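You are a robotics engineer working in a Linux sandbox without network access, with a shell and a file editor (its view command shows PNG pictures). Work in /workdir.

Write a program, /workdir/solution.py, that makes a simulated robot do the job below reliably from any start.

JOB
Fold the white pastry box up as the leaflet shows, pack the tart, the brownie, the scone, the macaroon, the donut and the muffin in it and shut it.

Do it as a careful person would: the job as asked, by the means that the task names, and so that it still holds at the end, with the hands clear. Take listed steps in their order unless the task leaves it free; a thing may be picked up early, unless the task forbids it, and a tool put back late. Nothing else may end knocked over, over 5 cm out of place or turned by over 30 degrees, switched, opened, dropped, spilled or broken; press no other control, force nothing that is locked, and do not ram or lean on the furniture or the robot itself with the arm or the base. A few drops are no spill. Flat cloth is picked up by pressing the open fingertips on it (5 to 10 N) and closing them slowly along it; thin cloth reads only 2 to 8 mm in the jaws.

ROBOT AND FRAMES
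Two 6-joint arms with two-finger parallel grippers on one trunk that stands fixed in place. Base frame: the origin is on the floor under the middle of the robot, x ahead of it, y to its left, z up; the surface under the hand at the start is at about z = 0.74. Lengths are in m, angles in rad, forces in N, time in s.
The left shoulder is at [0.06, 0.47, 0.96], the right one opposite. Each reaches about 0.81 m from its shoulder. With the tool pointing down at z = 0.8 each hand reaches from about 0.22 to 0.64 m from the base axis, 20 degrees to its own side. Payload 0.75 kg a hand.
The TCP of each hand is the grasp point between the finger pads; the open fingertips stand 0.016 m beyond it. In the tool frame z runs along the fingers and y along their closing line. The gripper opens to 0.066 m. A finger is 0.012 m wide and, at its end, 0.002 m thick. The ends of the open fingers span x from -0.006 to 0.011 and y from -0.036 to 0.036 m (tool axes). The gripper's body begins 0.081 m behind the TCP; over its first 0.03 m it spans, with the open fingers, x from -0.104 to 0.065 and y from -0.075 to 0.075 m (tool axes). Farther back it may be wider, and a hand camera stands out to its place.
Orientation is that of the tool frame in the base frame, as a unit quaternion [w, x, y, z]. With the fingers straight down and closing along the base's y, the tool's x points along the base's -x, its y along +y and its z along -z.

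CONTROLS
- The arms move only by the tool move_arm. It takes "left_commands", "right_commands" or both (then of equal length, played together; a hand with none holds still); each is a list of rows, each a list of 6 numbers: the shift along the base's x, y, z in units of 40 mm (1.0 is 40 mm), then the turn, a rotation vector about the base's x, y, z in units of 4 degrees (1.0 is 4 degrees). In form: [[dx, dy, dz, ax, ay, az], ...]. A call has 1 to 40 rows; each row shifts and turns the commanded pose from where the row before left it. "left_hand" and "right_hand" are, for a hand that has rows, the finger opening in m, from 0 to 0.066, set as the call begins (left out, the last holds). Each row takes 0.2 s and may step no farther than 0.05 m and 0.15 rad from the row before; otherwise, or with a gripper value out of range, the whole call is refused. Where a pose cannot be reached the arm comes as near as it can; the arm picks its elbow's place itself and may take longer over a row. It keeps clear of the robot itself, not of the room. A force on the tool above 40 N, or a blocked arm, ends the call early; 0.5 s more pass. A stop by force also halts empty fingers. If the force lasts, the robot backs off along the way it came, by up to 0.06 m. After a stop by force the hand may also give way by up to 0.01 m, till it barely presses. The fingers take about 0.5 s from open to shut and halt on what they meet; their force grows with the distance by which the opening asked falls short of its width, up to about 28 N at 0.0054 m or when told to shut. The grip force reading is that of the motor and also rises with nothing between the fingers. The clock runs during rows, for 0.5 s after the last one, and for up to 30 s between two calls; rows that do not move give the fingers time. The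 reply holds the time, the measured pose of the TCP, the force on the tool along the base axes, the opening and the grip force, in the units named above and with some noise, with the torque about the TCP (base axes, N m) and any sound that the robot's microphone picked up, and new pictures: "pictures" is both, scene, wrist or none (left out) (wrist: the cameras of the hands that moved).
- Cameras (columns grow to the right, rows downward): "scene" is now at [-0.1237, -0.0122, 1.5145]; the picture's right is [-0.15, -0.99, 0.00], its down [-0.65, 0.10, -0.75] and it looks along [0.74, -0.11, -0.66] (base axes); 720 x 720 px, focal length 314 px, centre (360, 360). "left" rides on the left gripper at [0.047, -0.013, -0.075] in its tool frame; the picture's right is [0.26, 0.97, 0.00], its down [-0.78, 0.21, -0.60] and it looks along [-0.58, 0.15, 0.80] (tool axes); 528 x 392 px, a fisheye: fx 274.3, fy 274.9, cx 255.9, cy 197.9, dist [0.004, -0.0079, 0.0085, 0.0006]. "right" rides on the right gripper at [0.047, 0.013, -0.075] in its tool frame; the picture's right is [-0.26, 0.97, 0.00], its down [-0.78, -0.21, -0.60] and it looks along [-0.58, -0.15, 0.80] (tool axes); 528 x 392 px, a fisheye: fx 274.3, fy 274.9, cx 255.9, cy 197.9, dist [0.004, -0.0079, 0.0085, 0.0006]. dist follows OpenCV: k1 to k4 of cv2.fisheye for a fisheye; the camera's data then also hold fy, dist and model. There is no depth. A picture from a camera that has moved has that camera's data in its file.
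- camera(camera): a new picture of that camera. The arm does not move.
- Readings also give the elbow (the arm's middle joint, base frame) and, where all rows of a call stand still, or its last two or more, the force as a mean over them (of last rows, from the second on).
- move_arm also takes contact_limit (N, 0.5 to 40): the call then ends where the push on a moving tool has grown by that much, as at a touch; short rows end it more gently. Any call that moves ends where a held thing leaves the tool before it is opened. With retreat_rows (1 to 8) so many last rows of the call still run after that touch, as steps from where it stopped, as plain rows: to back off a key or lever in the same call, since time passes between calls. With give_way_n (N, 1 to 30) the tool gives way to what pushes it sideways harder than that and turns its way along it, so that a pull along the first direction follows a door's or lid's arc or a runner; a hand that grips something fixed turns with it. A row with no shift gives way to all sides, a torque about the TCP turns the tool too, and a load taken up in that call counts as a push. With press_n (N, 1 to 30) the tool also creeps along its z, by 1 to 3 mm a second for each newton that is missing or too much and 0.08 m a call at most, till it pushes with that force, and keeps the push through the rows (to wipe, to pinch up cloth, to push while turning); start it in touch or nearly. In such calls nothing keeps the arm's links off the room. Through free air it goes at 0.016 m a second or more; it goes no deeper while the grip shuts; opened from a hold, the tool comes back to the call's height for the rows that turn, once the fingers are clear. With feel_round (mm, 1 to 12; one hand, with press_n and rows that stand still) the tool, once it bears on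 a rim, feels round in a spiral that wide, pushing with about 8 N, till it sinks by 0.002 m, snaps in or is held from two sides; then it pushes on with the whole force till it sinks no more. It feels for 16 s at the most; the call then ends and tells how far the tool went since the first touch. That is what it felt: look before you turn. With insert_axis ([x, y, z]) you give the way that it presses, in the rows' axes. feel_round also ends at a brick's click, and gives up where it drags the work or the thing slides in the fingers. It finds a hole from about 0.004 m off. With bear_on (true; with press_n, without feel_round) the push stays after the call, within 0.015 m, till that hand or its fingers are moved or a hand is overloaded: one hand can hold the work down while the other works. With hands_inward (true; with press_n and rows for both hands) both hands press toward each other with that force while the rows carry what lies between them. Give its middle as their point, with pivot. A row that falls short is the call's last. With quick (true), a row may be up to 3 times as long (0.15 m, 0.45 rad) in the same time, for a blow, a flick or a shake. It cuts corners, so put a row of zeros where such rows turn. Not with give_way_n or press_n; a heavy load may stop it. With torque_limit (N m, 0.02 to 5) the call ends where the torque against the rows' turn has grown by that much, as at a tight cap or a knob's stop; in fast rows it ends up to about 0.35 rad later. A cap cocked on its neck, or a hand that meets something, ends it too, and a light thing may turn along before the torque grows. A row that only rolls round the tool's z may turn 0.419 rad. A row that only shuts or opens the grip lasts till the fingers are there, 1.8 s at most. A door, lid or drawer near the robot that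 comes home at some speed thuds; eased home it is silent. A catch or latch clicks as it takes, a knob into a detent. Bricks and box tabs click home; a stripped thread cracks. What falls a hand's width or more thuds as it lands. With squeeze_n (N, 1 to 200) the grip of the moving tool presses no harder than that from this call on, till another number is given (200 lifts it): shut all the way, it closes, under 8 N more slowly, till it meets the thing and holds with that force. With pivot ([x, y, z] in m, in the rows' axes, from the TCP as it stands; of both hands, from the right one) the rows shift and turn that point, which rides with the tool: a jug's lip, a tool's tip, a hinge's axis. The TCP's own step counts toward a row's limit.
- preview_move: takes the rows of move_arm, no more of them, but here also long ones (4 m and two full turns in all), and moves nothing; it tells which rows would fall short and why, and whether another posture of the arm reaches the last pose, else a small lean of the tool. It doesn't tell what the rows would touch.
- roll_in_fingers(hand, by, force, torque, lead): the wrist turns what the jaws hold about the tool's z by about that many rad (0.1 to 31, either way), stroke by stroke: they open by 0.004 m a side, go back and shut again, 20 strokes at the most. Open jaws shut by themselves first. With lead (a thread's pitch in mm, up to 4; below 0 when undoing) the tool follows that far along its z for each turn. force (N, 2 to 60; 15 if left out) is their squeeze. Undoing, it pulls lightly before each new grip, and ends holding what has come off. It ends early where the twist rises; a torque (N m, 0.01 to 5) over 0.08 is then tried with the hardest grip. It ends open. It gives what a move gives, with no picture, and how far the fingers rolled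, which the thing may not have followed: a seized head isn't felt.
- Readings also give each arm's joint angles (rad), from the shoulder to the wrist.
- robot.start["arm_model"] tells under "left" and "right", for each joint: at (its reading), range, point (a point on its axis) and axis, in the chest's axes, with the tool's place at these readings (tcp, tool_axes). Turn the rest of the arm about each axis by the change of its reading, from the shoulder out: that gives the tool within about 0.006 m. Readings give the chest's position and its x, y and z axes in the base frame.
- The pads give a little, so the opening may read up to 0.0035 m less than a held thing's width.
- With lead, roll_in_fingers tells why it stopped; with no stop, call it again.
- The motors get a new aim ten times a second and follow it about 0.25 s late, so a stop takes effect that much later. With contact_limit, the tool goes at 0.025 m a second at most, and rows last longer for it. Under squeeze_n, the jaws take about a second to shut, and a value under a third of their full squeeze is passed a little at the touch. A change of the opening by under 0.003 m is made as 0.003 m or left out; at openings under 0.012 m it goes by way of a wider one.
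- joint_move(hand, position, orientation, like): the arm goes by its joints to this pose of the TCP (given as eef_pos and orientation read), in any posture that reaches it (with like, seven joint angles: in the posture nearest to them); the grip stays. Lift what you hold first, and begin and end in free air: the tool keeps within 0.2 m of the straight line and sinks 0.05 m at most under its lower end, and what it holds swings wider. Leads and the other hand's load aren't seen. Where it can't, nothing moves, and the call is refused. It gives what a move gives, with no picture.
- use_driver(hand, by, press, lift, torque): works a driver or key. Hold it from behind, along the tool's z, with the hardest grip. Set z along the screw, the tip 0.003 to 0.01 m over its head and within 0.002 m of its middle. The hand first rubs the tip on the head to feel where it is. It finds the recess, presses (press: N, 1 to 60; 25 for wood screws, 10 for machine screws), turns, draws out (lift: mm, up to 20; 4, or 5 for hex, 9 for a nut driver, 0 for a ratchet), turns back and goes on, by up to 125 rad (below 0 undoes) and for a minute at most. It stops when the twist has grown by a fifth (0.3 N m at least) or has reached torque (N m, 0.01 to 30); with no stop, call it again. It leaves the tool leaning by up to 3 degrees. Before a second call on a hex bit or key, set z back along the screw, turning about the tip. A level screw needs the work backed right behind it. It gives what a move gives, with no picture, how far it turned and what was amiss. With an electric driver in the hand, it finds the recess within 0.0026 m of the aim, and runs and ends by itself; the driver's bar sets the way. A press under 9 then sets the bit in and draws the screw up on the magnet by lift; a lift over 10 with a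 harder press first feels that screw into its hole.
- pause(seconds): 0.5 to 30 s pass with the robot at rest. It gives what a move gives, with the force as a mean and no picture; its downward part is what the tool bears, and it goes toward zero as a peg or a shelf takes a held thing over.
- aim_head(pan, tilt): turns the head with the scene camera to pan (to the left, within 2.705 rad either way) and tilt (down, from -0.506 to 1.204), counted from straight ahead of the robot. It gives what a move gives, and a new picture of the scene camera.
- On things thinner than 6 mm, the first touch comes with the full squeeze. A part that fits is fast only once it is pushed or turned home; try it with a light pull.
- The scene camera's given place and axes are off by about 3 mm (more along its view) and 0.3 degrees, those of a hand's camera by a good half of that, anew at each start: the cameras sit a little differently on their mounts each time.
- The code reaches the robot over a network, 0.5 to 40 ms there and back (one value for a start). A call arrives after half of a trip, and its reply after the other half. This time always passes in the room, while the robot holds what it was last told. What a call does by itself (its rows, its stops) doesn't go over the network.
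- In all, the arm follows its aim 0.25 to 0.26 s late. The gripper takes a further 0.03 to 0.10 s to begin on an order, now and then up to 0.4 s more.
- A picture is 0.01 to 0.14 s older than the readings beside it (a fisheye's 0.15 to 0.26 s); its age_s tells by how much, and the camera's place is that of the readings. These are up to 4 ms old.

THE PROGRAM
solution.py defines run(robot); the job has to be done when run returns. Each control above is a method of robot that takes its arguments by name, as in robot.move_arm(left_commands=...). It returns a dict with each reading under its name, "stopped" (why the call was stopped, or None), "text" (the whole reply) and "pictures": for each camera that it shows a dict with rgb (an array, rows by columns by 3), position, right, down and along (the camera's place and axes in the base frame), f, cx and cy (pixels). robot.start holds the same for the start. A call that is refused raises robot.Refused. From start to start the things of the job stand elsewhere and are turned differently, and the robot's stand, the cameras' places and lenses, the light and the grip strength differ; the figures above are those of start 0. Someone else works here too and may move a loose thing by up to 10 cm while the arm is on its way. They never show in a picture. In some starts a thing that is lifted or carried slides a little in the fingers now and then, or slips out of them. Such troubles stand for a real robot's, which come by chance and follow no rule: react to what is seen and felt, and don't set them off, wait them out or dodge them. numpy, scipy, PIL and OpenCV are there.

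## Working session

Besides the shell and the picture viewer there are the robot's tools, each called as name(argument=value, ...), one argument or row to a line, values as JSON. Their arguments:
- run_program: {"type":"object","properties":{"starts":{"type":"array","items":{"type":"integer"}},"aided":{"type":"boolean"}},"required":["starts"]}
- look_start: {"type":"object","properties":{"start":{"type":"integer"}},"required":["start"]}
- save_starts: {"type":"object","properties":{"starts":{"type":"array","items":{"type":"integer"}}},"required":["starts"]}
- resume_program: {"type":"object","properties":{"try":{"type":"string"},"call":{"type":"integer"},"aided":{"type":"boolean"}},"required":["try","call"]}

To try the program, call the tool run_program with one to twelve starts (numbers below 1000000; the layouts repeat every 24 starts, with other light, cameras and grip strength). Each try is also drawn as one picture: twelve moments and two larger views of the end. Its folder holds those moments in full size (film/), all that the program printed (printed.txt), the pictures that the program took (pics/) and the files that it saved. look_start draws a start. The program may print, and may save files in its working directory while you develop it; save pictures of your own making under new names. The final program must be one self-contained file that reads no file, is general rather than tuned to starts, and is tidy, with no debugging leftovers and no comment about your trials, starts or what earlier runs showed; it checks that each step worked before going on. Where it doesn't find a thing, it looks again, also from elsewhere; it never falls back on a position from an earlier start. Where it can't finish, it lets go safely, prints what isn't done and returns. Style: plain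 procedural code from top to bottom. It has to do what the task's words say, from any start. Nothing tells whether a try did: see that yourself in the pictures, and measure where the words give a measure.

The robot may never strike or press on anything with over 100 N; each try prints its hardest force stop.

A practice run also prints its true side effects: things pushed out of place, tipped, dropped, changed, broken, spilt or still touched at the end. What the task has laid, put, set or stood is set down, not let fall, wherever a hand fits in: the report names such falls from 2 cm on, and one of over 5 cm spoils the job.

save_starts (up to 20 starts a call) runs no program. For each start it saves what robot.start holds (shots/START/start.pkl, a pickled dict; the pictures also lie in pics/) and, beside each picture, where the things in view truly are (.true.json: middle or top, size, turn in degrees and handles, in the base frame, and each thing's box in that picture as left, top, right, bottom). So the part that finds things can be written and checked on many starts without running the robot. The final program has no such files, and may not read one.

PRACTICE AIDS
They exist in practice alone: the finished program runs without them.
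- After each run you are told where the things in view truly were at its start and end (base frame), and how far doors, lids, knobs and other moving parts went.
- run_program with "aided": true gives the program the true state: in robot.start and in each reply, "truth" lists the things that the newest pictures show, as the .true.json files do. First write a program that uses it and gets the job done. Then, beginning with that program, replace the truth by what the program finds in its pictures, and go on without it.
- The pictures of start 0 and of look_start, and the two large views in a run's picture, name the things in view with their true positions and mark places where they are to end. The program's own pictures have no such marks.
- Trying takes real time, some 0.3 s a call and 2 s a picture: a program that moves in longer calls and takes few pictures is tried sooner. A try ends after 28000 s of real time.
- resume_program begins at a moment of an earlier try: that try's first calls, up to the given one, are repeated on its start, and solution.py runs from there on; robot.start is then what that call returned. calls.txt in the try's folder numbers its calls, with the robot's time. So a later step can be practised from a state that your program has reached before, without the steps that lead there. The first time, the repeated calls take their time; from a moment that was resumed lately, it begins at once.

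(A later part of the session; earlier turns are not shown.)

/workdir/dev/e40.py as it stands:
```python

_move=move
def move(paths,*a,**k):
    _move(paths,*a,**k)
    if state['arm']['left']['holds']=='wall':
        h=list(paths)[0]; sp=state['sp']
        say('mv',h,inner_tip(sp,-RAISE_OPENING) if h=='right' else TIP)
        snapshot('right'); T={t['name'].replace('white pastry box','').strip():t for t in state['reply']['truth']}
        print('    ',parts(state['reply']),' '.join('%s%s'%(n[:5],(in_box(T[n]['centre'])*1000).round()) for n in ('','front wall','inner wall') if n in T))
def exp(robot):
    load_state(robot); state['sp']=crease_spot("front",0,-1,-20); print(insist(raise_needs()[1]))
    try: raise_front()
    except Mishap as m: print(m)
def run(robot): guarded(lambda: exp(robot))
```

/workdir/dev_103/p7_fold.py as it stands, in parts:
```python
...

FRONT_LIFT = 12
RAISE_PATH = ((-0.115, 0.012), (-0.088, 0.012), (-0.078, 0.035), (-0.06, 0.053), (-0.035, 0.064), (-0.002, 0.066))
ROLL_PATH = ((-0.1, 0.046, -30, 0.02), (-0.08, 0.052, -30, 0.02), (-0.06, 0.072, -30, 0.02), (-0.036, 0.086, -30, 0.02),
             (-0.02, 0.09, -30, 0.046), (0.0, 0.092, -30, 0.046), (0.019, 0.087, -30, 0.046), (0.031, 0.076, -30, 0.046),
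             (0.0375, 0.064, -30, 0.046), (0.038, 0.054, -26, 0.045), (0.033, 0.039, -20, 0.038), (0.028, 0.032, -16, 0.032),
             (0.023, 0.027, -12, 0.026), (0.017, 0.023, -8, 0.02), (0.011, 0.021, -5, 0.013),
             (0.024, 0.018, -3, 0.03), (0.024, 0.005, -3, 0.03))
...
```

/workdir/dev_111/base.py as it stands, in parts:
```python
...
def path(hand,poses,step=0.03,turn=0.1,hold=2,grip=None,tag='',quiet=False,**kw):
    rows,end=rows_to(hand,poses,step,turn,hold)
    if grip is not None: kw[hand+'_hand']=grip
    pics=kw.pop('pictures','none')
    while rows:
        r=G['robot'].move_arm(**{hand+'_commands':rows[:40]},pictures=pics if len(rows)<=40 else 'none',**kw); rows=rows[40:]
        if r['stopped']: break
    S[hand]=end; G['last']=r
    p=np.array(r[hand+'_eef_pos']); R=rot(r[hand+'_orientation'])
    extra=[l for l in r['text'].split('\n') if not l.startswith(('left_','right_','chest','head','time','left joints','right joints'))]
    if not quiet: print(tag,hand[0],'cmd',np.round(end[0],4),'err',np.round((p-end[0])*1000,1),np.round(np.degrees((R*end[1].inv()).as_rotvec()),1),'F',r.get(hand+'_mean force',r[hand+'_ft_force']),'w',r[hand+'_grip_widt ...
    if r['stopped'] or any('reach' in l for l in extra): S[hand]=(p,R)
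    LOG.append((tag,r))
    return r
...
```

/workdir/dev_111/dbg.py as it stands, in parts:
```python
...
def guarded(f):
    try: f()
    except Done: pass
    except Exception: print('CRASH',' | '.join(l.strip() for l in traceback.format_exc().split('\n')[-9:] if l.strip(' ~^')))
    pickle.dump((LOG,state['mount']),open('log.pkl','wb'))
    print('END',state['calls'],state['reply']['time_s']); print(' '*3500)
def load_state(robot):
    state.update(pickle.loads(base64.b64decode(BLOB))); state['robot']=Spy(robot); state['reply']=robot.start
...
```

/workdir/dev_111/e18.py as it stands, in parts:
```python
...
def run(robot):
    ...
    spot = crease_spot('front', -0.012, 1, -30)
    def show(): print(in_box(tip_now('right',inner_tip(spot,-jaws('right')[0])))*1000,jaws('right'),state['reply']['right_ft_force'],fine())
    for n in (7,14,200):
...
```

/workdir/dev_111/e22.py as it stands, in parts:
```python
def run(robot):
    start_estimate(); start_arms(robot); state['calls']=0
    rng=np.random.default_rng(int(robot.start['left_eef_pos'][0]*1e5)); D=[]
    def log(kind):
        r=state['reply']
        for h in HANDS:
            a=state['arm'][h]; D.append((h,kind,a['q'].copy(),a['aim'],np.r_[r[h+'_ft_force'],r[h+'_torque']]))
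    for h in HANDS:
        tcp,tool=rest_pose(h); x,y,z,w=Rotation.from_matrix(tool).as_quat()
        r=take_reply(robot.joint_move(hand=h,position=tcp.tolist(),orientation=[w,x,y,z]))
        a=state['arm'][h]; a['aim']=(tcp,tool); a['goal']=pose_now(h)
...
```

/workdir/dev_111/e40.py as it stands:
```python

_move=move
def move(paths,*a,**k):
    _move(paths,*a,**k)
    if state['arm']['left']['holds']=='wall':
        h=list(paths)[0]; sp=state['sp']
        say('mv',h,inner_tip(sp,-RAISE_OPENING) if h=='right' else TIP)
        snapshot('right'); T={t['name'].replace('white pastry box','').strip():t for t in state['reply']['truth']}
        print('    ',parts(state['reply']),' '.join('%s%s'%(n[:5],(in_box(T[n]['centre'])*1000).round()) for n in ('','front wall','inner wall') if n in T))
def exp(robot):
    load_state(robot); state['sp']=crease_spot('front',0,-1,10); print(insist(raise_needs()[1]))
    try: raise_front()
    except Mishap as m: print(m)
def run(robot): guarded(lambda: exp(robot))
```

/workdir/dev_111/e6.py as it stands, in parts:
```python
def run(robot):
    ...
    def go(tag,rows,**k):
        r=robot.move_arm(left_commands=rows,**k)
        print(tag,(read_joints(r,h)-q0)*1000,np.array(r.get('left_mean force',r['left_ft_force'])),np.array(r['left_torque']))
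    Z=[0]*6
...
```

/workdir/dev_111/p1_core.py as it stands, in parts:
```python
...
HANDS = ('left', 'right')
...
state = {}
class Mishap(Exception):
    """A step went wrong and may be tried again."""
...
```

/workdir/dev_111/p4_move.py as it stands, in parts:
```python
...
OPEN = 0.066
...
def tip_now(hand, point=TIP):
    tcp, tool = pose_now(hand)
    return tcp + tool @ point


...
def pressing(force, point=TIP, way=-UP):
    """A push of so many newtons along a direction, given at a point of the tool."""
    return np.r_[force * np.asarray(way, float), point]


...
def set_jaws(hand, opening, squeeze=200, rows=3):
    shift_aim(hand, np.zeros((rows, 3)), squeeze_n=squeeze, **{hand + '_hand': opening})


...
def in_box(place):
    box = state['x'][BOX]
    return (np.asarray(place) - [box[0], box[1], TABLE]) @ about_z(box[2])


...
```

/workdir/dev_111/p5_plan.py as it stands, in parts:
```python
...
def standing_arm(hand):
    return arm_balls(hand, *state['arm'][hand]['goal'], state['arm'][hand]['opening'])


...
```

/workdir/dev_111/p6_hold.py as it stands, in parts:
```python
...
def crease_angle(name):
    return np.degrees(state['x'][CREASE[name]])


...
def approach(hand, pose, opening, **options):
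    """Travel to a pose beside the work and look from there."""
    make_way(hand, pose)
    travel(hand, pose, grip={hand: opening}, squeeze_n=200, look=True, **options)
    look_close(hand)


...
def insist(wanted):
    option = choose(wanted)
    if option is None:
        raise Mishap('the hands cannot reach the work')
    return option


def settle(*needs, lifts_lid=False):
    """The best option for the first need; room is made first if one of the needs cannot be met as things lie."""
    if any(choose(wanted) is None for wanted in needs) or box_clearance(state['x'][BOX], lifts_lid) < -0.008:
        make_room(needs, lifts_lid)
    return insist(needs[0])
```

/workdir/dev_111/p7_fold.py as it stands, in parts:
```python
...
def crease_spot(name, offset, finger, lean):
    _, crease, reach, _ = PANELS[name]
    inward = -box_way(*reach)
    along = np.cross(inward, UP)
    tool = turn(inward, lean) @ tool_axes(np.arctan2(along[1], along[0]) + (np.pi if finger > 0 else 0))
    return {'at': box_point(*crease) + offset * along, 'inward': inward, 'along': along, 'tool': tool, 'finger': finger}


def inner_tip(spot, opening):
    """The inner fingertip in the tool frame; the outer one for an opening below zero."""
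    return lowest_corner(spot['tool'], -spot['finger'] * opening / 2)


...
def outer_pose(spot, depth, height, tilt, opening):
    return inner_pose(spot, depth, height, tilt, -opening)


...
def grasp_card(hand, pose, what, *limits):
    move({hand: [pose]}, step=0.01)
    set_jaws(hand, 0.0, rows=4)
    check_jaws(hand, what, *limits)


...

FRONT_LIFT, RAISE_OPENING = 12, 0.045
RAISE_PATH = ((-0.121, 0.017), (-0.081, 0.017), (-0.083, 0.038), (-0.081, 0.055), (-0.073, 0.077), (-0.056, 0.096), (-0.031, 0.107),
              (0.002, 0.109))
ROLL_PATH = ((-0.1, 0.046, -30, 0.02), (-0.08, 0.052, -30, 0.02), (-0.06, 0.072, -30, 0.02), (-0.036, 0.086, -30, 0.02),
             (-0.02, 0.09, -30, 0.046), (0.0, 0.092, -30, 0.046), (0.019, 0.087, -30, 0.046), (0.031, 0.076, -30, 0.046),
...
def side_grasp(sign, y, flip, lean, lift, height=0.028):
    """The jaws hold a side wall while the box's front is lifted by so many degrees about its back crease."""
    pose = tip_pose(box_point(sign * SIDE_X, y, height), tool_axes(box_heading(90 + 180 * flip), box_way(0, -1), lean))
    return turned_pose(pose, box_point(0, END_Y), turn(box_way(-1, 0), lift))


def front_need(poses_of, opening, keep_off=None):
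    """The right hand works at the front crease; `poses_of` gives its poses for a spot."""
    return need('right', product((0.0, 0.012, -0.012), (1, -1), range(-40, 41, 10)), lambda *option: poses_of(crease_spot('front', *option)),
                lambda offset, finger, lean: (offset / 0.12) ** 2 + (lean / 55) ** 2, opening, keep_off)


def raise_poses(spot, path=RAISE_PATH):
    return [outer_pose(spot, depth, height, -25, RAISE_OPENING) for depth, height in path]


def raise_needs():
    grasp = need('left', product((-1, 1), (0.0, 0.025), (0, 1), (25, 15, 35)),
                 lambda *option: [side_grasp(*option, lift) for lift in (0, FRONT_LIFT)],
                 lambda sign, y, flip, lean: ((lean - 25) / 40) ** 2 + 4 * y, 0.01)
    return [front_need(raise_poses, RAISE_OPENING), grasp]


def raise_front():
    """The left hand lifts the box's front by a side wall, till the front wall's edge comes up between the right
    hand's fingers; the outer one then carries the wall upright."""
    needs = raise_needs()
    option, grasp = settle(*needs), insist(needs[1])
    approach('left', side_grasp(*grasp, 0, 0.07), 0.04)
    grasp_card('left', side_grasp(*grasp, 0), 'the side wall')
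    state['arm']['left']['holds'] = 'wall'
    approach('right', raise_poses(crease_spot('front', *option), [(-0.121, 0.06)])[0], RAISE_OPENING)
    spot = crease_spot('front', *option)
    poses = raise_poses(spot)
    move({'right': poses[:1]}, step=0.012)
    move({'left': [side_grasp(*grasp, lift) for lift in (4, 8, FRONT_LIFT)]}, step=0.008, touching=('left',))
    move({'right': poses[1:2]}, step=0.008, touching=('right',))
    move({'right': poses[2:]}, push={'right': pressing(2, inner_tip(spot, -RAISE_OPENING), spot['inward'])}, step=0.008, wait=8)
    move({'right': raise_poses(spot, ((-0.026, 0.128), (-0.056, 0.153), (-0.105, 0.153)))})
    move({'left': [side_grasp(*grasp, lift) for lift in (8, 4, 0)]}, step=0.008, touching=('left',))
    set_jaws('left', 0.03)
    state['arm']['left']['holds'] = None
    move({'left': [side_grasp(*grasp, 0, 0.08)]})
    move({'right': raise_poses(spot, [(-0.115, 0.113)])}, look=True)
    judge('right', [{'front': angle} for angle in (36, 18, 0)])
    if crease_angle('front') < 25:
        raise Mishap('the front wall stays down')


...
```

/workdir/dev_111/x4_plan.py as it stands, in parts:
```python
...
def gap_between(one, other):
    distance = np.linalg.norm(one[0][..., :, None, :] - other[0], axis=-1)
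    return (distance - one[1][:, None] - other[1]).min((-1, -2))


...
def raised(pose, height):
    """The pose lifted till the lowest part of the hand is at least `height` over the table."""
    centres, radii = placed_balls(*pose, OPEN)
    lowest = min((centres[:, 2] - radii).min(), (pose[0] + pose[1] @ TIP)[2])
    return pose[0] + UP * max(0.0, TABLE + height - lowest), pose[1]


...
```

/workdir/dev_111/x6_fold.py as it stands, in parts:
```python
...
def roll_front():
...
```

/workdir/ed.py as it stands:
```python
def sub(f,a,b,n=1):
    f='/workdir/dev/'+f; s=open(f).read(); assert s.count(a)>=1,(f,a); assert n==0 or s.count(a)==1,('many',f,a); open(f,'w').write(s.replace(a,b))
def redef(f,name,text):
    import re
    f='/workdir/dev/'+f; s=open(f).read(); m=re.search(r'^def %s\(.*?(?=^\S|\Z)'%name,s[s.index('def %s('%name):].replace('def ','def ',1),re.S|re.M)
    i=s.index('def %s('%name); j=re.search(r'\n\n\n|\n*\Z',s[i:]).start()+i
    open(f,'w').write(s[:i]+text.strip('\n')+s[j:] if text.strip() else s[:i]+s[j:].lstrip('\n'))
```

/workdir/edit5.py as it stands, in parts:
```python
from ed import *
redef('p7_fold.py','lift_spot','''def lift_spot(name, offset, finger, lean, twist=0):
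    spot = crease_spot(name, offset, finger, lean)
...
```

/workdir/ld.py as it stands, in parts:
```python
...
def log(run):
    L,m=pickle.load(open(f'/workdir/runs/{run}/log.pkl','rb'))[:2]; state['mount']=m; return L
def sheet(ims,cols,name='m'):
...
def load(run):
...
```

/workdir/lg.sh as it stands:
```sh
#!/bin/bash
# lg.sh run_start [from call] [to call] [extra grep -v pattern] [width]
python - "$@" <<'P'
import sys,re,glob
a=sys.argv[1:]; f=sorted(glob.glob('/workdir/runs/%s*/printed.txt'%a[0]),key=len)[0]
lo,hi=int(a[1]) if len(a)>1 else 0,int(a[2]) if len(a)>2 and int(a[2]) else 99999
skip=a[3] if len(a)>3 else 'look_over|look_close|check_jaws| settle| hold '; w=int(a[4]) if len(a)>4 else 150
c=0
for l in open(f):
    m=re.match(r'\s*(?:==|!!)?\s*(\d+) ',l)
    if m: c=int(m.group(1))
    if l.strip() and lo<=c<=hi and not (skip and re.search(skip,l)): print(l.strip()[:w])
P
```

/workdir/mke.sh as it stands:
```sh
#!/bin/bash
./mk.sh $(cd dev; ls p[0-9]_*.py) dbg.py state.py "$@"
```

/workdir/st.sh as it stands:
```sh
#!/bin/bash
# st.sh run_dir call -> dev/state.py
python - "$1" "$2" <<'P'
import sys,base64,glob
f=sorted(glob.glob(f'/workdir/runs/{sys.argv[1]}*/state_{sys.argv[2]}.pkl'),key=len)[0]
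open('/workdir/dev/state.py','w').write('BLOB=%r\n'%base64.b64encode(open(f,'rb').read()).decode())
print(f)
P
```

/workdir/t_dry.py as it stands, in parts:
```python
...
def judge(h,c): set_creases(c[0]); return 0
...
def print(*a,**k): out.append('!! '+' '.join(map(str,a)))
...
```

```bash
cd /workdir
python - <<'E'
from ed import *
sub('p7_fold.py','''FRONT_LIFT, RAISE_OPENING = 12, 0.045
RAISE_PATH = ((-0.121, 0.017), (-0.081, 0.017), (-0.083, 0.038), (-0.081, 0.055), (-0.073, 0.077), (-0.056, 0.096), (-0.031, 0.107),
              (0.002, 0.109))
''','''FRONT_LIFT = 12
WIDE_RAISE = ((-0.121, 0.017), (-0.072, 0.017), (-0.076, 0.04), (-0.074, 0.06), (-0.064, 0.082), (-0.048, 0.098), (-0.024, 0.108),
              (0.008, 0.11), (-0.04, 0.124), (-0.1, 0.135))
TIGHT_RAISE = ((-0.121, 0.017), (-0.06, 0.02), (-0.042, 0.036), (-0.04, 0.052), (-0.035, 0.068), (-0.025, 0.08), (-0.01, 0.087),
               (0.006, 0.088), (-0.04, 0.088), (-0.1, 0.088))
''')
redef('p7_fold.py','raise_poses','''def raise_way():
    """The path of the outer fingertip and the opening. A straight wall rides up between the open fingers;
    one whose top has bent up is pushed from beneath with both."""
    return (TIGHT_RAISE, 0.004) if crease_angle('top') > 20 else (WIDE_RAISE, OPEN)


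def raise_poses(spot):
    path, opening = raise_way()
    return [outer_pose(spot, depth, height, -45, opening) for depth, height in path]
''')
sub('p7_fold.py','front_need(raise_poses, RAISE_OPENING), grasp','front_need(raise_poses, raise_way()[1]), grasp')
redef('p7_fold.py','raise_front','''def raise_front():
    """The left hand lifts the box's front by a side wall, so that a finger of the right hand gets under the front
    wall and can carry it upright."""
    needs, opening = raise_needs(), raise_way()[1]
    option, grasp = settle(*needs), insist(needs[1])
    approach('left', side_grasp(*grasp, 0, 0.07), 0.04)
    grasp_card('left', side_grasp(*grasp, 0), 'the side wall')
    state['arm']['left']['holds'] = 'wall'
    approach('right', raised(raise_poses(crease_spot('front', *option))[0], 0.06), opening)
    spot = crease_spot('front', *option)
    poses = raise_poses(spot)
    move({'right': poses[:1]}, step=0.012)
    move({'left': [side_grasp(*grasp, lift) for lift in (4, 8, FRONT_LIFT)]}, step=0.008, touching=('left',))
    move({'right': poses[1:2]}, step=0.008, touching=('right',))
    move({'right': poses[2:-2]}, push={'right': pressing(2, inner_tip(spot, -opening), spot['inward'])}, step=0.008, wait=8)
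    move({'right': poses[-2:]}, touching=('right',))
    move({'left': [side_grasp(*grasp, lift) for lift in (8, 4, 0)]}, step=0.008, touching=('left',))
    set_jaws('left', 0.03)
    state['arm']['left']['holds'] = None
    move({'left': [side_grasp(*grasp, 0, 0.08)]})
    move({'right': [outer_pose(spot, -0.115, 0.113, -25, 0.045)]}, grip={'right': 0.045}, look=True)
    judge('right', [{'front': front, 'top': top} for front, top in ((36, 0), (18, 0), (0, 0), (8, 42), (36, 42))])
    if crease_angle('front') < 25:
        raise Mishap('the front wall stays down')
''')
E
sed -i 's/inner_tip(sp,-RAISE_OPENING)/inner_tip(sp,-raise_way()[1])/' dev/e40.py; ./mke.sh e40.py
```

```text
(no output)
```

resume_program(
  try="112_start38",
  call=277,
  aided=true,
)

```text
start 38: the program ran to its end; ended at 570 s after 23 calls; force stops 0; side effects: none; picture: runs/114_start38/film.png
truly, at the start (base frame, m): white pastry box middle [0.391, 0.208, 0.741], turned 13.0 degrees; tart middle [0.326, -0.099, 0.751], turned -112.0 degrees; white pastry box inside top [0.391, 0.21, 0.742], turned 13.0 degrees; brownie middle [0.357, -0.256, 0.751], turned -177.0 degrees; scone middle [0.413, -0.181, 0.753], turned -18.0 degrees; macaroon middle [0.241, -0.154, 0.754], turned 62.0 degrees; donut middle [0.552, -0.085, 0.75], turned -39.0 degrees; muffin middle [0.487, -0.334, 0.755], turned -99.0 degrees; white pastry box front wall middle [0.421, 0.081, 0.741], turned to -0.0 degrees (shut 90.0, open 0.0); white pastry box wall top middle [0.428, 0.054, 0.741], turned to -0.0 degrees (shut 90.0, open 0.0); white pastry box inner wall middle [0.434, 0.026, 0.741], turned to -0.0 degrees (shut 90.0, open 0.0); white pastry box left front ear middle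 [0.298, 0.051, 0.741], turned to -0.0 degrees (shut 90.0, open 0.0); white pastry box left side middle [0.268, 0.179, 0.741], turned to 0.0 degrees (shut 90.0, open 0.0); white pastry box right front ear middle [0.545, 0.11, 0.741], turned to -0.0 degrees (shut 90.0, open 0.0); white pastry box right side middle [0.515, 0.238, 0.741], turned to 0.0 degrees (shut 90.0, open 0.0); white pastry box back wall middle [0.361, 0.336, 0.741], turned to -0.0 degrees (shut 90.0, open 0.0)
truly, at the end (base frame, m): white pastry box middle [0.377, 0.131, 0.741], turned 23.0 degrees; tart middle [0.326, -0.099, 0.751], turned -112.0 degrees; white pastry box inside top [0.377, 0.132, 0.742], turned 23.0 degrees; brownie middle [0.357, -0.256, 0.751], turned -177.0 degrees; scone middle [0.413, -0.181, 0.753], turned -18.0 degrees; macaroon middle [0.241, -0.154, 0.754], turned 62.0 degrees; donut middle [0.552, -0.085, 0.75], turned -39.0 degrees; muffin middle [0.487, -0.334, 0.755], turned -99.0 degrees; white pastry box right side middle [0.47, 0.169, 0.767], turned to 90.2 degrees (shut 90.0, open 0.0); white pastry box inner wall middle [0.443, -0.028, 0.789], turned to 1.4 degrees (shut 90.0, open 0.0); white pastry box wall top middle [0.434, -0.007, 0.772], turned to 1.3 degrees (shut 90.0, open 0.0); white pastry box right front ear middle [0.483, 0.062, 0.767], turned to 87.1 degrees (shut 90.0, open 0.0); white pastry box right back ear middle [0.407, 0.25, 0.767], turned to 98.3 degrees (shut 90.0, open 0.0); white pastry box front wall middle [0.425, 0.014, 0.756], turned to 34.8 degrees (shut 90.0, open 0.0); white pastry box left front ear middle [0.349, 0.003, 0.769], turned to 79.1 degrees (shut 90.0, open 0.0); white pastry box back wall middle [0.327, 0.252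, 0.741], turned to -0.0 degrees (shut 90.0, open 0.0)
truly, parts that move: white pastry box front wall turns from 90 (shut) to 0 (open) degrees: -0 at the start, -0 to 73 on the way, 34.8 at the end; white pastry box wall top turns from 90 (shut) to 0 (open) degrees: -0 at the start, -0.2 to 4 on the way, 1.3 at the end; white pastry box inner wall turns from 90 (shut) to 0 (open) degrees: -0 at the start, -0 to 3 on the way, 1.4 at the end; white pastry box left front ear turns from 90 (shut) to 0 (open) degrees: -0 at the start, -0 to 87.3 on the way, 79.1 at the end; white pastry box left side turns from 90 (shut) to 0 (open) degrees: 0 at the start, 0 to 89.8 on the way, 84.6 at the end; white pastry box right front ear turns from 90 (shut) to 0 (open) degrees: -0 at the start, -0 to 89.2 on the way, 87.1 at the end; white pastry box right side turns from 90 (shut) to 0 (open) degrees: 0 at the start, 0 to 91 on the way, 90.2 at the end; white pastry box back wall turns from 90 (shut) to 0 (open) degrees: -0 at the start, -0.6 to 7.1 on the way, -0 at the end
```

```bash
cd /workdir; cat runs/114_start38/printed.txt | cut -c1-180 | head -50
```

```text
(1, 0.0, 1, 15)
    277 settle [ -0.  -1. -10.]
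    279 look_over 264/282 box(381,121,22.6) err(0.1,-5.1,-0.3)
    279 look_close left box(383,120,22.6) err(1.6,-6.2,-0.4) s90.1/93.9
    281 check_jaws left 0.6/32
282 mv r tip [ -16.7 -219.5   56.4] err [-4.7  6.  -5. ] [-0.4  0.8  0.3] F [-7. -6.  3.] w65.9/0 s+=90 be+=99 fe+=78 fe-=79
     s+=90 be+=99 fe+=78 fe-=79 [-1.  7.  1.] front[  -0. -124.    1.] inner[   0. -180.    1.]
    284 look_over 250/269 box(379,121,22.3) err(-0.2,-5.1,-0.4)
    284 look_close right box(378,122,22.4) err(-1.6,-3.9,-0.3) s91.2/93.9
285 mv r tip [ -12.8 -225.    19.6] err [-0.8  0.5  2.6] [0.1 0.2 0.1] F [2. 2. 2.] w65.9/0 
     s+=90 be+=99 fe+=78 fe-=79 [3. 3. 1.] front[   3. -128.    1.] inner[   4. -184.    1.]
287 mv l tip [103.7   8.5  51. ] err [2.7 0.4 1.9] [ 0.4 -0.6 -0. ] F [ 9. -5. -4.] w0.6/33 
     s+=91 be+=98 fe+=78 fe-=79 B=7 [ 6. 11. 25.] front[   6. -117.   51.] inner[   6. -173.   62.]
289 mv r tip [ -12.6 -176.8   17.7] err [-0.6 -0.3  0.7] [ 0.1  0.1 -0. ] F [-7. -7.  4.] w65.9/0 
     s+=91 fe-=79 be+=98 fe+=78 B=7 [ 5. 12. 26.] front[   5. -116.   51.] inner[   5. -171.   63.]
291 mv r tip [-10.8 -94.6 111.4] err [1.2 1.9 1.4] [ 0.  -0.3 -0.1] F [-6. -8.  3.] w65.9/0 
     s+=91 I=3 T=4 F=73 fe-=87 be+=98 fe+=89 s-=85 [ 7. 15. 26.] front[  5. -90.  73.] inner[  5. -92. 129.]
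293 mv r tip [ -12.9 -202.5  135.8] err [-0.9  2.   0.8] [ 0.1 -0.1 -0.2] F [10.  7. -3.] w65.9/0 
     s+=91 be+=98 fe+=88 F=36 fe-=80 B=7 [ 7. 13. 27.] front[   6. -107.   67.] inner[   6. -143.  109.]
295 mv l tip [101.    0.7  27.6] err [-0.   0.7 -0.4] [-0.1 -0.4  0.1] F [-8.  6.  3.] w0.6/34 
     s+=90 be+=98 fe+=87 F=35 fe-=79 [2. 8. 2.] front[   3. -118.   16.] inner[   3. -164.   49.]
    300 judge 1 [423, 424, 211, 280, 279] box(377,128,22.4) err(-0.4,-3.2,-0.0) OFF fe+:81/87 s+=90 fe+=87 be+=98 F=35 fe-=79
END 300 569.9
                                                                                                                                                                                    
```

```bash
cd /workdir; ./lg.sh 112_start41 280 400 | cut -c1-260 | head -40; grep -n "" runs/112_start41/calls.txt | sed -n '300,330p' | cut -c1-200
```

```text
281 carry_box left ('side-', 0.0, -1, 0) [-23.5 -54.8   3. ] box(388,141,-1.6) err(-1.7,-2.4,-0.0)
281 move_box [380. 140.  -2.]
282 peek cpu 4 s-=90 fe-=79 be-=99 fe+=78 s+=88 box(388,141,-1.6) err(-1.7,-2.4,-0.0)
== 282 t=523 raising the front wall ()
298 judge 0 [521, 515, 236] box(387,143,-3.1) err(-2.3,-1.8,0.0) OFF fe+:77/86 s+=89 be+=97 fe+=86 F=34 fe-=79
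299 peek cpu 2 s+=89 be+=97 fe+=86 F=34 fe-=79 box(387,143,-3.1) err(-2.3,-1.8,0.0) OFF fe+:77/86
== 299 t=555 rolling the front wall ()
!! 311 ['stopped in row 4 (left hand): the force on the tool passed its limit at 40 N (the readings are from after the stop); the commanded']
rolling the front wall: stopped in row 4 (left hand): the force on the tool passed its limit at 40 N (the readings are from after the stop); the comma
!! 352 ['heard: click, click', 'stopped in row 6 (left hand): the force on the tool passed its limit at 40 N (the readings are from after the stop); t
rolling the front wall: stopped in row 6 (left hand): the force on the tool passed its limit at 40 N (the readings are from after the stop); the comma
!! 395 ['stopped in row 7 (left hand): the force on the tool passed its limit at 40 N (the readings are from after the stop); the commanded']
rolling the front wall: stopped in row 7 (left hand): the force on the tool passed its limit at 40 N (the readings are from after the stop); the comma
300:300 566.1 s move_arm
301:301 566.8 s move_arm
302:302 568.1 s move_arm
303:303 569.2 s move_arm
304:304 570.2 s move_arm
305:305 571.5 s move_arm
306:306 572.4 s move_arm
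307:307 580.9 s move_arm
308:308 582.2 s move_arm
309:309 582.2 s camera
310:310 584.5 s move_arm
311:311 585.8 s move_arm
312:312 587.3 s move_arm
313:313 588.2 s move_arm
314:314 589.8 s move_arm
315:315 589.8 s camera
316:316 592.4 s move_arm
317:317 593.1 s joint_move
318:318 594.4 s move_arm
319:319 595.7 s move_arm
320:320 596.9 s move_arm
321:321 597.8 s move_arm
322:322 599.1 s move_arm
323:323 600.0 s move_arm
324:324 601.1 s move_arm
325:325 601.8 s joint_move
326:326 603.3 s move_arm
327:327 603.4 s camera
328:328 605.6 s move_arm
329:329 606.9 s move_arm
330:330 608.4 s move_arm
```

```bash
cd /workdir; sed -n '/^== 299/,$p' runs/112_start41/printed.txt | cut -c1-230 | head -24; sed -n '/^== 318/,$p' runs/112_start42/printed.txt | cut -c1-230 | head -30
```

```text
== 299 t=555 rolling the front wall ()
    299 settle [  0.   1. -40.]
    306 hold left [0.4 0.7]
    309 look_over 278/291 box(390,141,-3.0) err(-2.2,-2.2,-0.0) OFF s-:94/84 fe+:77/86
    309 look_close right box(392,140,-2.6) err(-0.3,-3.0,0.4) OFF s-:94/84 fe+:77/86 s94.7/93.7
  !! 311 ['stopped in row 4 (left hand): the force on the tool passed its limit at 40 N (the readings are from after the stop); the commanded']
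rolling the front wall: stopped in row 4 (left hand): the force on the tool passed its limit at 40 N (the readings are from after the stop); the commanded pose is now the measured one
    315 look_over 290/304 box(391,143,-2.8) err(-2.3,-2.1,-0.0) OFF s-:94/84
    315 settle [  0.   1. -40.]
    323 hold left [0.7 0.8]
    327 look_over 262/272 box(391,142,-2.8) err(-2.8,-1.9,-0.1) OFF s-:94/84 fe+:77/86
    327 look_close right box(393,142,-2.5) err(-0.5,-2.1,0.2) OFF s-:94/84 fe+:77/86 s93.8/93.7
  !! 352 ['heard: click, click', 'stopped in row 6 (left hand): the force on the tool passed its limit at 40 N (the readings are from after the stop); the commanded']
rolling the front wall: stopped in row 6 (left hand): the force on the tool passed its limit at 40 N (the readings are from after the stop); the commanded pose is now the measured one
    358 look_over 248/295 box(390,140,-3.1) err(-3.4,-2.2,-0.2) OFF T:0/88 fe-:79/90 I:0/91 F:37/90 fe+:78/90
    358 settle [  0.   1. -40.]
    369 hold left [0.4 0.5]
    371 look_over 214/282 box(390,139,-3.2) err(-4.3,-1.9,-0.4) OFF I:0/91 F:37/90 T:0/88 fe-:79/90
    371 look_close right box(390,139,-3.2) err(-4.3,-1.9,-0.4) OFF I:0/91 F:37/90 T:0/88 fe-:79/90 s93.9/93.7
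  !! 395 ['stopped in row 7 (left hand): the force on the tool passed its limit at 40 N (the readings are from after the stop); the commanded']
rolling the front wall: stopped in row 7 (left hand): the force on the tool passed its limit at 40 N (the readings are from after the stop); the commanded pose is now the measured one
    400 look_over 243/295 box(391,138,-3.0) err(-3.6,-1.9,-0.3) OFF T:0/88 fe-:79/90 I:0/91 F:37/90 fe+:78/90
    400 settle [  0.   1. -40.]
    411 hold left [0.7 0.5]
== 318 t=596 rolling the front wall ()
    318 settle [ -0.  -1. -20.]
    324 hold left [1.2 1.3]
    326 look_over 226/275 box(416,120,22.6) err(-2.4,-2.6,-1.1) OFF T:0/33 F:35/13
    326 look_close right box(416,118,23.3) err(-2.8,-4.4,-0.4) OFF T:0/33 F:33/13 s91.9/82.1
  !! 338 ['stopped in row 2 (left hand): the force on the tool passed its limit at 40 N (the readings are from after the stop); the commanded']
rolling the front wall: stopped in row 2 (left hand): the force on the tool passed its limit at 40 N (the readings are from after the stop); the commanded pose is now the measured one
    342 look_over 214/246 box(399,166,22.5) err(-1.9,-3.5,-1.1) OFF T:0/62 F:33/18 fe-:78/87 fe+:78/87 s-:82/91
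    342 settle [ -0.  -1. -30.]
    353 hold left [1.6 1.7]
    355 look_over 200/261 box(401,165,22.8) err(-1.5,-3.7,-1.1) OFF s-:82/91 T:0/62 F:32/18
    355 look_close right box(401,165,23.0) err(-2.1,-3.2,-0.8) OFF s-:82/91 T:0/62 F:32/18 s93.5/82.1
    385 judge 2 [153, 202, 329, 146] box(402,168,23.7) err(-0.7,0.6,-0.2) OFF I:49/9 s-:82/89 F:40/13 I=9 fe-=79 s-=89 be-=98 be+=98 s+=90 F=13
rolling the front wall: the tabs did not click home
    390 look_over 232/244 box(404,164,23.5) err(0.3,-2.4,-0.5) OFF s-:82/89 I:50/9 T:30/95
    390 settle [ -0.  -1. -30.]
    397 hold left [1.5 1.6]
    399 look_over 266/292 box(406,163,23.7) err(0.6,-2.9,-0.5) OFF s-:82/89 I:50/9 T:30/95 F:40/13
    399 look_close right box(406,163,23.7) err(0.6,-2.9,-0.5) OFF s-:82/89 I:50/9 T:30/95 F:40/13 s95.1/82.1
  !! 428 ['stopped in row 2 (right hand): the force on the tool passed its limit at 54 N (the readings are from after the stop); the commande']
rolling the front wall: stopped in row 2 (right hand): the force on the tool passed its limit at 54 N (the readings are from after the stop); the commanded pose is now the measured one
    433 look_over 195/224 box(405,162,23.6) err(0.1,-2.7,-0.3) OFF fe-:78/62 I:50/6 F:40/5 T:30/77
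    433 settle [ -0.  -1. -30.]
    444 hold left [1.4 1.6]
    446 look_over 160/299 box(412,147,23.3) err(5.6,-16.6,-0.8) OFF I:50/6 s-:82/89 T:30/77 F:39/5
    446 look_close right box(412,147,23.3) err(5.6,-16.6,-0.8) OFF I:50/6 s-:82/89 T:30/77 F:39/5 s94.2/82.1
  !! 475 ['stopped in row 2 (right hand): the force on the tool passed its limit at 54 N (the readings are from after the stop); the commande']
rolling the front wall: stopped in row 2 (right hand): the force on the tool passed its limit at 54 N (the readings are from after the stop); the commanded pose is now the measured one
Not done: rolling the front wall, and all that follows it.
END 485 863.1
```

```bash
cd /workdir; cat > t_hf.py <<'E'
from ld import *
for d in sorted(glob.glob('runs/11[12]_start*')):
    L=pickle.load(open(d+'/log.pkl','rb'))[0]
    by={}
    for call,tag,r,x,cov in L:
        for h in HANDS:
            f=r.get(h+'_ft_force')
            if f is not None and np.linalg.norm(f)>20: by.setdefault((tag[:14],h[0]),[]).append(np.linalg.norm(f))
    print(d[5:],' '.join('%s/%s:%.0f'%(k[0].replace(' ','')[:9],k[1],max(v)) for k,v in by.items()))
L=pickle.load(open('runs/112_start41/log.pkl','rb'))[0]
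for call,tag,r,x,cov in L:
    if 300<call<400: print(call,r.get('left_ft_force'),r.get('right_ft_force'),r.get('left_eef_pos'))
E
python t_hf.py; grep -n "hold_for\|bear_down\| hold(" dev/p*.py
```

```text
111_start26 foldingup/r:25 foldingup/r:24 foldingin/r:26 pressingi/r:24 rollingth/l:31
111_start32 foldingup/r:26 foldingup/r:22 foldingin/r:27 pressingi/r:24 rollingth/l:31
111_start39 foldingup/r:28 foldingup/r:29 foldingin/r:28 pressingi/r:27 rollingth/l:26
111_start47 foldingup/r:24 foldingup/r:31
112_start35 foldingup/r:25 foldingup/r:25 foldingin/r:24 pressingi/r:25 rollingth/l:29
112_start36 foldingup/r:32 foldingup/r:26 foldingin/r:33 pressingi/r:26 rollingth/l:22
112_start37 foldingup/r:24 foldingup/r:25 foldingin/r:28 pressingi/r:29 rollingth/l:24
112_start38 foldingup/r:24 foldingup/r:26 foldingin/r:26 pressingi/r:27
112_start41 foldingup/r:30 foldingup/r:25 foldingin/r:25 foldingin/l:21 pressingi/r:24 rollingth/l:27
112_start42 foldingup/r:31 foldingup/r:27 foldingin/r:33 pressingi/r:24 rollingth/l:30
308 [-4.3, 1.7, 24.9] [0.2, -0.5, 3.8] [0.3932, 0.1697, 0.7604]
309 None None None
315 None None None
326 [1.8, 0.0, 20.7] [1.6, 0.4, 4.6] [0.3961, 0.1685, 0.7602]
327 None None None
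358 None None None
370 [-3.9, 6.1, 25.6] [1.0, 1.0, 4.2] [0.3943, 0.1663, 0.7604]
371 None None None
dev/p4_move.py:183:            bear_down(hand, before[hand]['goal'], before[hand]['push'])
dev/p4_move.py:186:def bear_down(hand, pose, push):
dev/p6_hold.py:123:def hold(hand, pose, force):
dev/p6_hold.py:135:    bear_down(hand, pose, pressing(force, lowest_corner(pose[1], 0.0)))
dev/p6_hold.py:139:def hold_for(wanted, places):
dev/p6_hold.py:157:    hold(hand, pose, 23)
dev/p6_hold.py:201:    tcp, tool = hold(hand, hold_pose(*option), 14)
dev/p7_fold.py:177:    *option, tilt = hold_for(sweep_need(name), FRONT_HOLDS)
dev/p7_fold.py:220:    option = hold_for(ear_need(name), FRONT_HOLDS)
dev/p7_fold.py:252:    option = hold_for(squeeze_need(name), FRONT_HOLDS)
dev/p7_fold.py:359:    option, clicks = hold_for(roll_need(), FLOOR_HOLDS), state['clicks']
```

```bash
cd /workdir; cat > dev/e42.py <<'E'

_move=move
def move(paths,*a,**k):
    try: _move(paths,*a,**k)
    finally:
        r=state['reply']
        print(state['calls'],list(paths),'L',np.array(r['left_ft_force']),np.array(r['left_torque'])*10,in_box(tip_now('left'))*1000,'R',np.array(r['right_ft_force']),in_box(tip_now('right'))*1000,'gap %.0f'%(1000*gap_between(standing_arm('left'),standing_arm('right'))))
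def exp(robot):
    load_state(robot)
    try: roll_front()
    except Mishap as m: print(m); print(state['reply']['text'])
    print(state['arm']['left']['q'],state['arm']['right']['q'])
def run(robot): guarded(lambda: exp(robot))
E
./st.sh 112_start41 299; ./mke.sh e42.py
```

```text
/workdir/runs/112_start41/state_299.pkl
```

resume_program(
  try="112_start41",
  call=299,
  aided=true,
)

```text
start 41: the program ran to its end; ended at 623 s after 36 calls; force stops 0; side effects: tart box is still touched; picture: runs/115_start41/film.png
truly, at the start (base frame, m): white pastry box middle [0.455, 0.141, 0.741], turned -6.0 degrees; tart middle [0.391, -0.256, 0.751], turned -3.0 degrees; white pastry box inside top [0.455, 0.142, 0.742], turned -6.0 degrees; brownie middle [0.478, -0.201, 0.751], turned -30.0 degrees; scone middle [0.339, -0.128, 0.753], turned -109.0 degrees; macaroon middle [0.626, -0.21, 0.754], turned 151.0 degrees; donut middle [0.517, -0.118, 0.75], turned 28.0 degrees; muffin middle [0.422, -0.117, 0.755], turned 146.0 degrees; white pastry box left front ear middle [0.316, 0.023, 0.741], turned to -0.0 degrees (shut 90.0, open 0.0); white pastry box left side middle [0.328, 0.154, 0.741], turned to 0.0 degrees (shut 90.0, open 0.0); white pastry box front wall middle [0.442, 0.011, 0.741], turned to -0.0 degrees (shut 90.0, open 0.0); white pastry box wall top middle [0.439, -0.017, 0.741], turned to -0.0 degrees (shut 90.0, open 0.0); white pastry box inner wall middle [0.436, -0.045, 0.741], turned to -0.0 degrees (shut 90.0, open 0.0); white pastry box left back ear middle [0.342, 0.283, 0.741], turned to 0.0 degrees (shut 90.0, open 0.0); white pastry box right front ear middle [0.568, -0.002, 0.741], turned to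 -0.0 degrees (shut 90.0, open 0.0); white pastry box right side middle [0.581, 0.128, 0.741], turned to 0.0 degrees (shut 90.0, open 0.0)
truly, at the end (base frame, m): white pastry box middle [0.392, 0.141, 0.741], turned -3.0 degrees; tart middle [0.391, -0.256, 0.751], turned -3.0 degrees; white pastry box inside top [0.392, 0.142, 0.742], turned -3.0 degrees; brownie middle [0.478, -0.201, 0.751], turned -30.0 degrees; scone middle [0.339, -0.128, 0.753], turned -109.0 degrees; macaroon middle [0.626, -0.21, 0.754], turned 151.0 degrees; donut middle [0.517, -0.118, 0.75], turned 28.0 degrees; muffin middle [0.422, -0.117, 0.755], turned 146.0 degrees; white pastry box wall top middle [0.386, 0.038, 0.793], turned to 87.9 degrees (shut 90.0, open 0.0); white pastry box inner wall middle [0.386, 0.041, 0.768], turned to 91.3 degrees (shut 90.0, open 0.0); white pastry box front wall middle [0.386, 0.036, 0.767], turned to 89.5 degrees (shut 90.0, open 0.0); white pastry box left back ear middle [0.324, 0.243, 0.767], turned to 98.2 degrees (shut 90.0, open 0.0); white pastry box left side middle [0.291, 0.147, 0.767], turned to 90.2 degrees (shut 90.0, open 0.0); white pastry box left front ear middle [0.314, 0.043, 0.767], turned to 89.6 degrees (shut 90.0, open 0.0); white pastry box right back ear middle [0.471, 0.235, 0.767], turned to 96.9 degrees (shut 90.0, open 0.0); white pastry box back wall middle [0.399, 0.271, 0.741], turned to 0.0 degrees (shut 90.0, open 0.0)
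truly, parts that move: white pastry box left front ear turns from 90 (shut) to 0 (open) degrees: -0 at the start, -77.1 to 152.4 on the way, 89.6 at the end; white pastry box left side turns from 90 (shut) to 0 (open) degrees: 0 at the start, 0 to 166.6 on the way, 90.2 at the end; white pastry box front wall turns from 90 (shut) to 0 (open) degrees: -0 at the start, -13.5 to 90.5 on the way, 89.5 at the end; white pastry box wall top turns from 90 (shut) to 0 (open) degrees: -0 at the start, -4.4 to 99.4 on the way, 87.9 at the end; white pastry box inner wall turns from 90 (shut) to 0 (open) degrees: -0 at the start, -3.6 to 105.9 on the way, 91.3 at the end; white pastry box left back ear turns from 90 (shut) to 0 (open) degrees: 0 at the start, -78.6 to 172 on the way, 98.2 at the end; white pastry box right front ear turns from 90 (shut) to 0 (open) degrees: -0 at the start, -81.9 to 150.8 on the way, 89.6 at the end; white pastry box right side turns from 90 (shut) to 0 (open) degrees: 0 at the start, 0 to 167.7 on the way, 87.9 at the end
```

```bash
cd /workdir; cat runs/115_start41/printed.txt | cut -c1-250 | head -60
```

```text
    299 settle [  0.   1. -40.]
301 ['left'] L [-6.2  4.1  4. ] [-1.4  1.7 -1.6] [-3.1 20.  14. ] R [-0.3 -0.7  1.8] [ -10.4 -204.8  117.1] gap 171
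302 ['left'] L [-9.8  5.4 14.1] [ 1.1 -4.7  2.5] [-0.8 20.1  5.3] R [-0.7 -0.3  1.5] [ -10.4 -204.9  116.8] gap 171
303 ['left'] L [3.7 2.2 6.5] [-1.1  5.4 -2.3] [-0.  19.6  6.2] R [-1.2 -1.   1.6] [ -10.6 -204.8  116.7] gap 171
304 ['left'] L [-7.6  3.5  3.4] [ 1.5 -1.9  1.9] [ 0.4 18.5  7.8] R [-1.2 -0.7  2.5] [ -10.5 -204.9  116.6] gap 171
305 ['left'] L [-4.4  5.  20.3] [ 2.7  6.1 -1.8] [ 0.2 18.9  3.8] R [-0.9 -1.2  1.3] [ -10.5 -204.9  116.4] gap 171
306 ['left'] L [-2.3  0.2 24.8] [ 0.2  6.3 -1.6] [ 0.2 19.   3.7] R [-0.6 -0.8  1.7] [ -10.6 -205.   116.3] gap 171
    306 hold left [0.5 0.7]
308 ['right'] L [-0.8  0.9 25.9] [ 0.4  5.9 -1.2] [ 0.3 19.   3.7] R [0.6 0.6 3.4] [   4.7 -226.7   81.8] gap 202
    309 look_over 275/290 box(390,140,-3.0) err(-2.1,-2.2,0.0) OFF s-:94/84
    309 look_close right box(392,139,-2.8) err(0.0,-3.2,0.2) OFF s-:94/84 s94.7/93.7
310 ['right'] L [-1.5  1.3 27.2] [ 0.9  5.9 -1.7] [-4.5 22.7  3.7] R [-3.7 -5.8  5.7] [   3.6 -214.5   43.4] gap 192
311 ['right'] L [-2.4  2.  26.9] [ 1.4  5.6 -0.6] [-4.  23.9  3.6] R [ -7.3 -13.2  10. ] [   6.9 -196.3   51.7] gap 173
312 ['right'] L [-2.6  2.9 27.6] [ 1.2  5.5 -0.9] [-4.  23.9  3.7] R [ 0.3 -1.4 -5.2] [   5.1 -169.8   75.9] gap 155
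313 ['right'] L [-2.6  2.8 26.9] [ 0.7  5.8 -1. ] [-4.  23.9  3.7] R [-1.7 -9.8  3.2] [   4.9 -146.9   87.9] gap 134
314 ['right'] L [-2.   2.2 26.7] [ 0.1  6.  -1.1] [-4.  23.9  3.7] R [-3.1 -9.   5.4] [   3.9 -141.5   85.7] gap 119
315 ['right'] L [-1.8  3.1 25.5] [ 0.2  5.7 -1.1] [-4.  23.8  3.7] R [ -3.3 -10.2   3.7] [   3.2 -121.5   86.3] gap 99
316 ['right'] L [-1.7  2.6 26.9] [ 0.2  5.5 -1.2] [-4.  23.9  3.7] R [-2.5 -8.6  3.8] [   4.4 -102.4   82.1] gap 81
317 ['right'] L [-1.4  1.6 26.2] [ 0.1  5.8 -1.3] [-4.  23.9  3.7] R [ -3.4 -10.9   4.9] [  4.3 -91.   72.2] gap 71
318 ['right'] L [-1.1  1.5 26.2] [ 0.2  5.9 -0.8] [-4.  23.8  3.7] R [-3.1 -8.6  7.4] [  4.2 -85.6  60.8] gap 68
319 ['right'] L [-2.4  2.4 26.2] [-0.1  5.8 -0.9] [-4.  23.8  3.7] R [-3.1 -9.3  5. ] [  4.1 -87.5  49.1] gap 67
320 ['right'] L [-2.7  1.4 26.2] [ 0.6  5.5 -0.6] [-4.  23.8  3.7] R [-1.5 -9.5  5.6] [  4.3 -88.8  38.4] gap 64
321 ['right'] L [-2.2  1.7 26.3] [-0.2  5.4 -1. ] [-4.  23.8  3.7] R [ -1.9 -10.    6.7] [  4.4 -89.7  35.7] gap 61
322 ['right'] L [-1.3  1.9 26.7] [ 0.1  6.1 -1.2] [-4.  23.8  3.7] R [-2.6 -9.3  4.9] [  3.7 -93.8  30.3] gap 59
323 ['right'] L [-2.2  1.7 25.1] [ 0.1  6.2 -1. ] [-4.  23.8  3.7] R [ -3.  -10.    5.7] [  3.1 -93.9  29.1] gap 58
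324 ['right'] L [-2.6  1.2 26.8] [ 0.3  5.6 -0.8] [-4.  23.7  3.7] R [-1.2 -4.9  3.9] [  3.3 -95.4  28.4] gap 58
325 ['right'] L [-1.7  1.3 25.7] [ 0.1  6.1 -1.3] [-4.  23.8  3.7] R [ -3.6 -10.2   5.3] [  3.4 -92.   12.2] gap 57
326 ['right'] L [-1.2  1.1 27. ] [-0.1  5.9 -1.1] [-4.  23.6  3.8] R [ 7.2 18.3  0.3] [  3.3 -92.9  10.4] gap 58
327 ['right'] L [-1.   0.6 25.2] [-0.2  5.6 -1.2] [-4.2 22.9  3.5] R [ 6.9 20.1 -8.4] [  1.2 -97.2  13. ] gap 62
328 ['right'] L [-0.9 -2.4 23.6] [-1.   5.1 -1.3] [-4.6 22.1  3.8] R [  7.9  20.4 -10.5] [   0.2 -100.9   13.4] gap 67
329 ['right'] L [-1.5 -0.8 24.2] [-0.7  6.  -0.9] [-4.5 22.2  3.7] R [ -3.8 -13.1   3.5] [   3.3 -100.2   24.6] gap 55
330 ['right'] L [-1.  -1.1 23.1] [-1.4  5.9 -1.5] [-4.7 21.9  3.8] R [ 0.  -2.9  2. ] [   1.7 -101.7   20.1] gap 56
331 ['right'] L [-1.8 -1.2 23.9] [-0.4  5.5 -0.5] [-4.6 21.9  3.7] R [-1.3 -3.8  9.8] [   0.3 -101.8    9.8] gap 59
332 ['right'] L [-2.4 -0.2 25.4] [ 0.1  5.4 -0.8] [-4.6 22.   3.6] R [ 1.4  4.2 -6.1] [   3.2 -101.    24. ] gap 55
333 ['right'] L [-2.4  0.3 25.5] [ 0.3  5.3 -0.9] [-4.6 21.9  3.7] R [ 4.8 11.5 -3.2] [   4.2 -101.9   25.3] gap 56
  !! 334 ['heard: click, click']
334 ['right'] L [-0.6 -0.8 24.1] [-0.8  5.9 -0.9] [-4.5 21.9  3.6] R [ 0.  -3.8 13.6] [   0.2 -102.     5.7] gap 59
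335 ['right'] L [-2.2  0.4 25.4] [-0.3  5.9 -0.4] [-4.5 22.1  3.6] R [ 1.5  3.  -6.2] [   4.7 -101.    96.7] gap 49
[-0.5  0.6  2.  -1.3  0.6  2.2] [ 1.2  0.9  1.1 -0.8  1.1 -1.5]
END 335 623.4
                                                                                                                                                                                                                                                          
```

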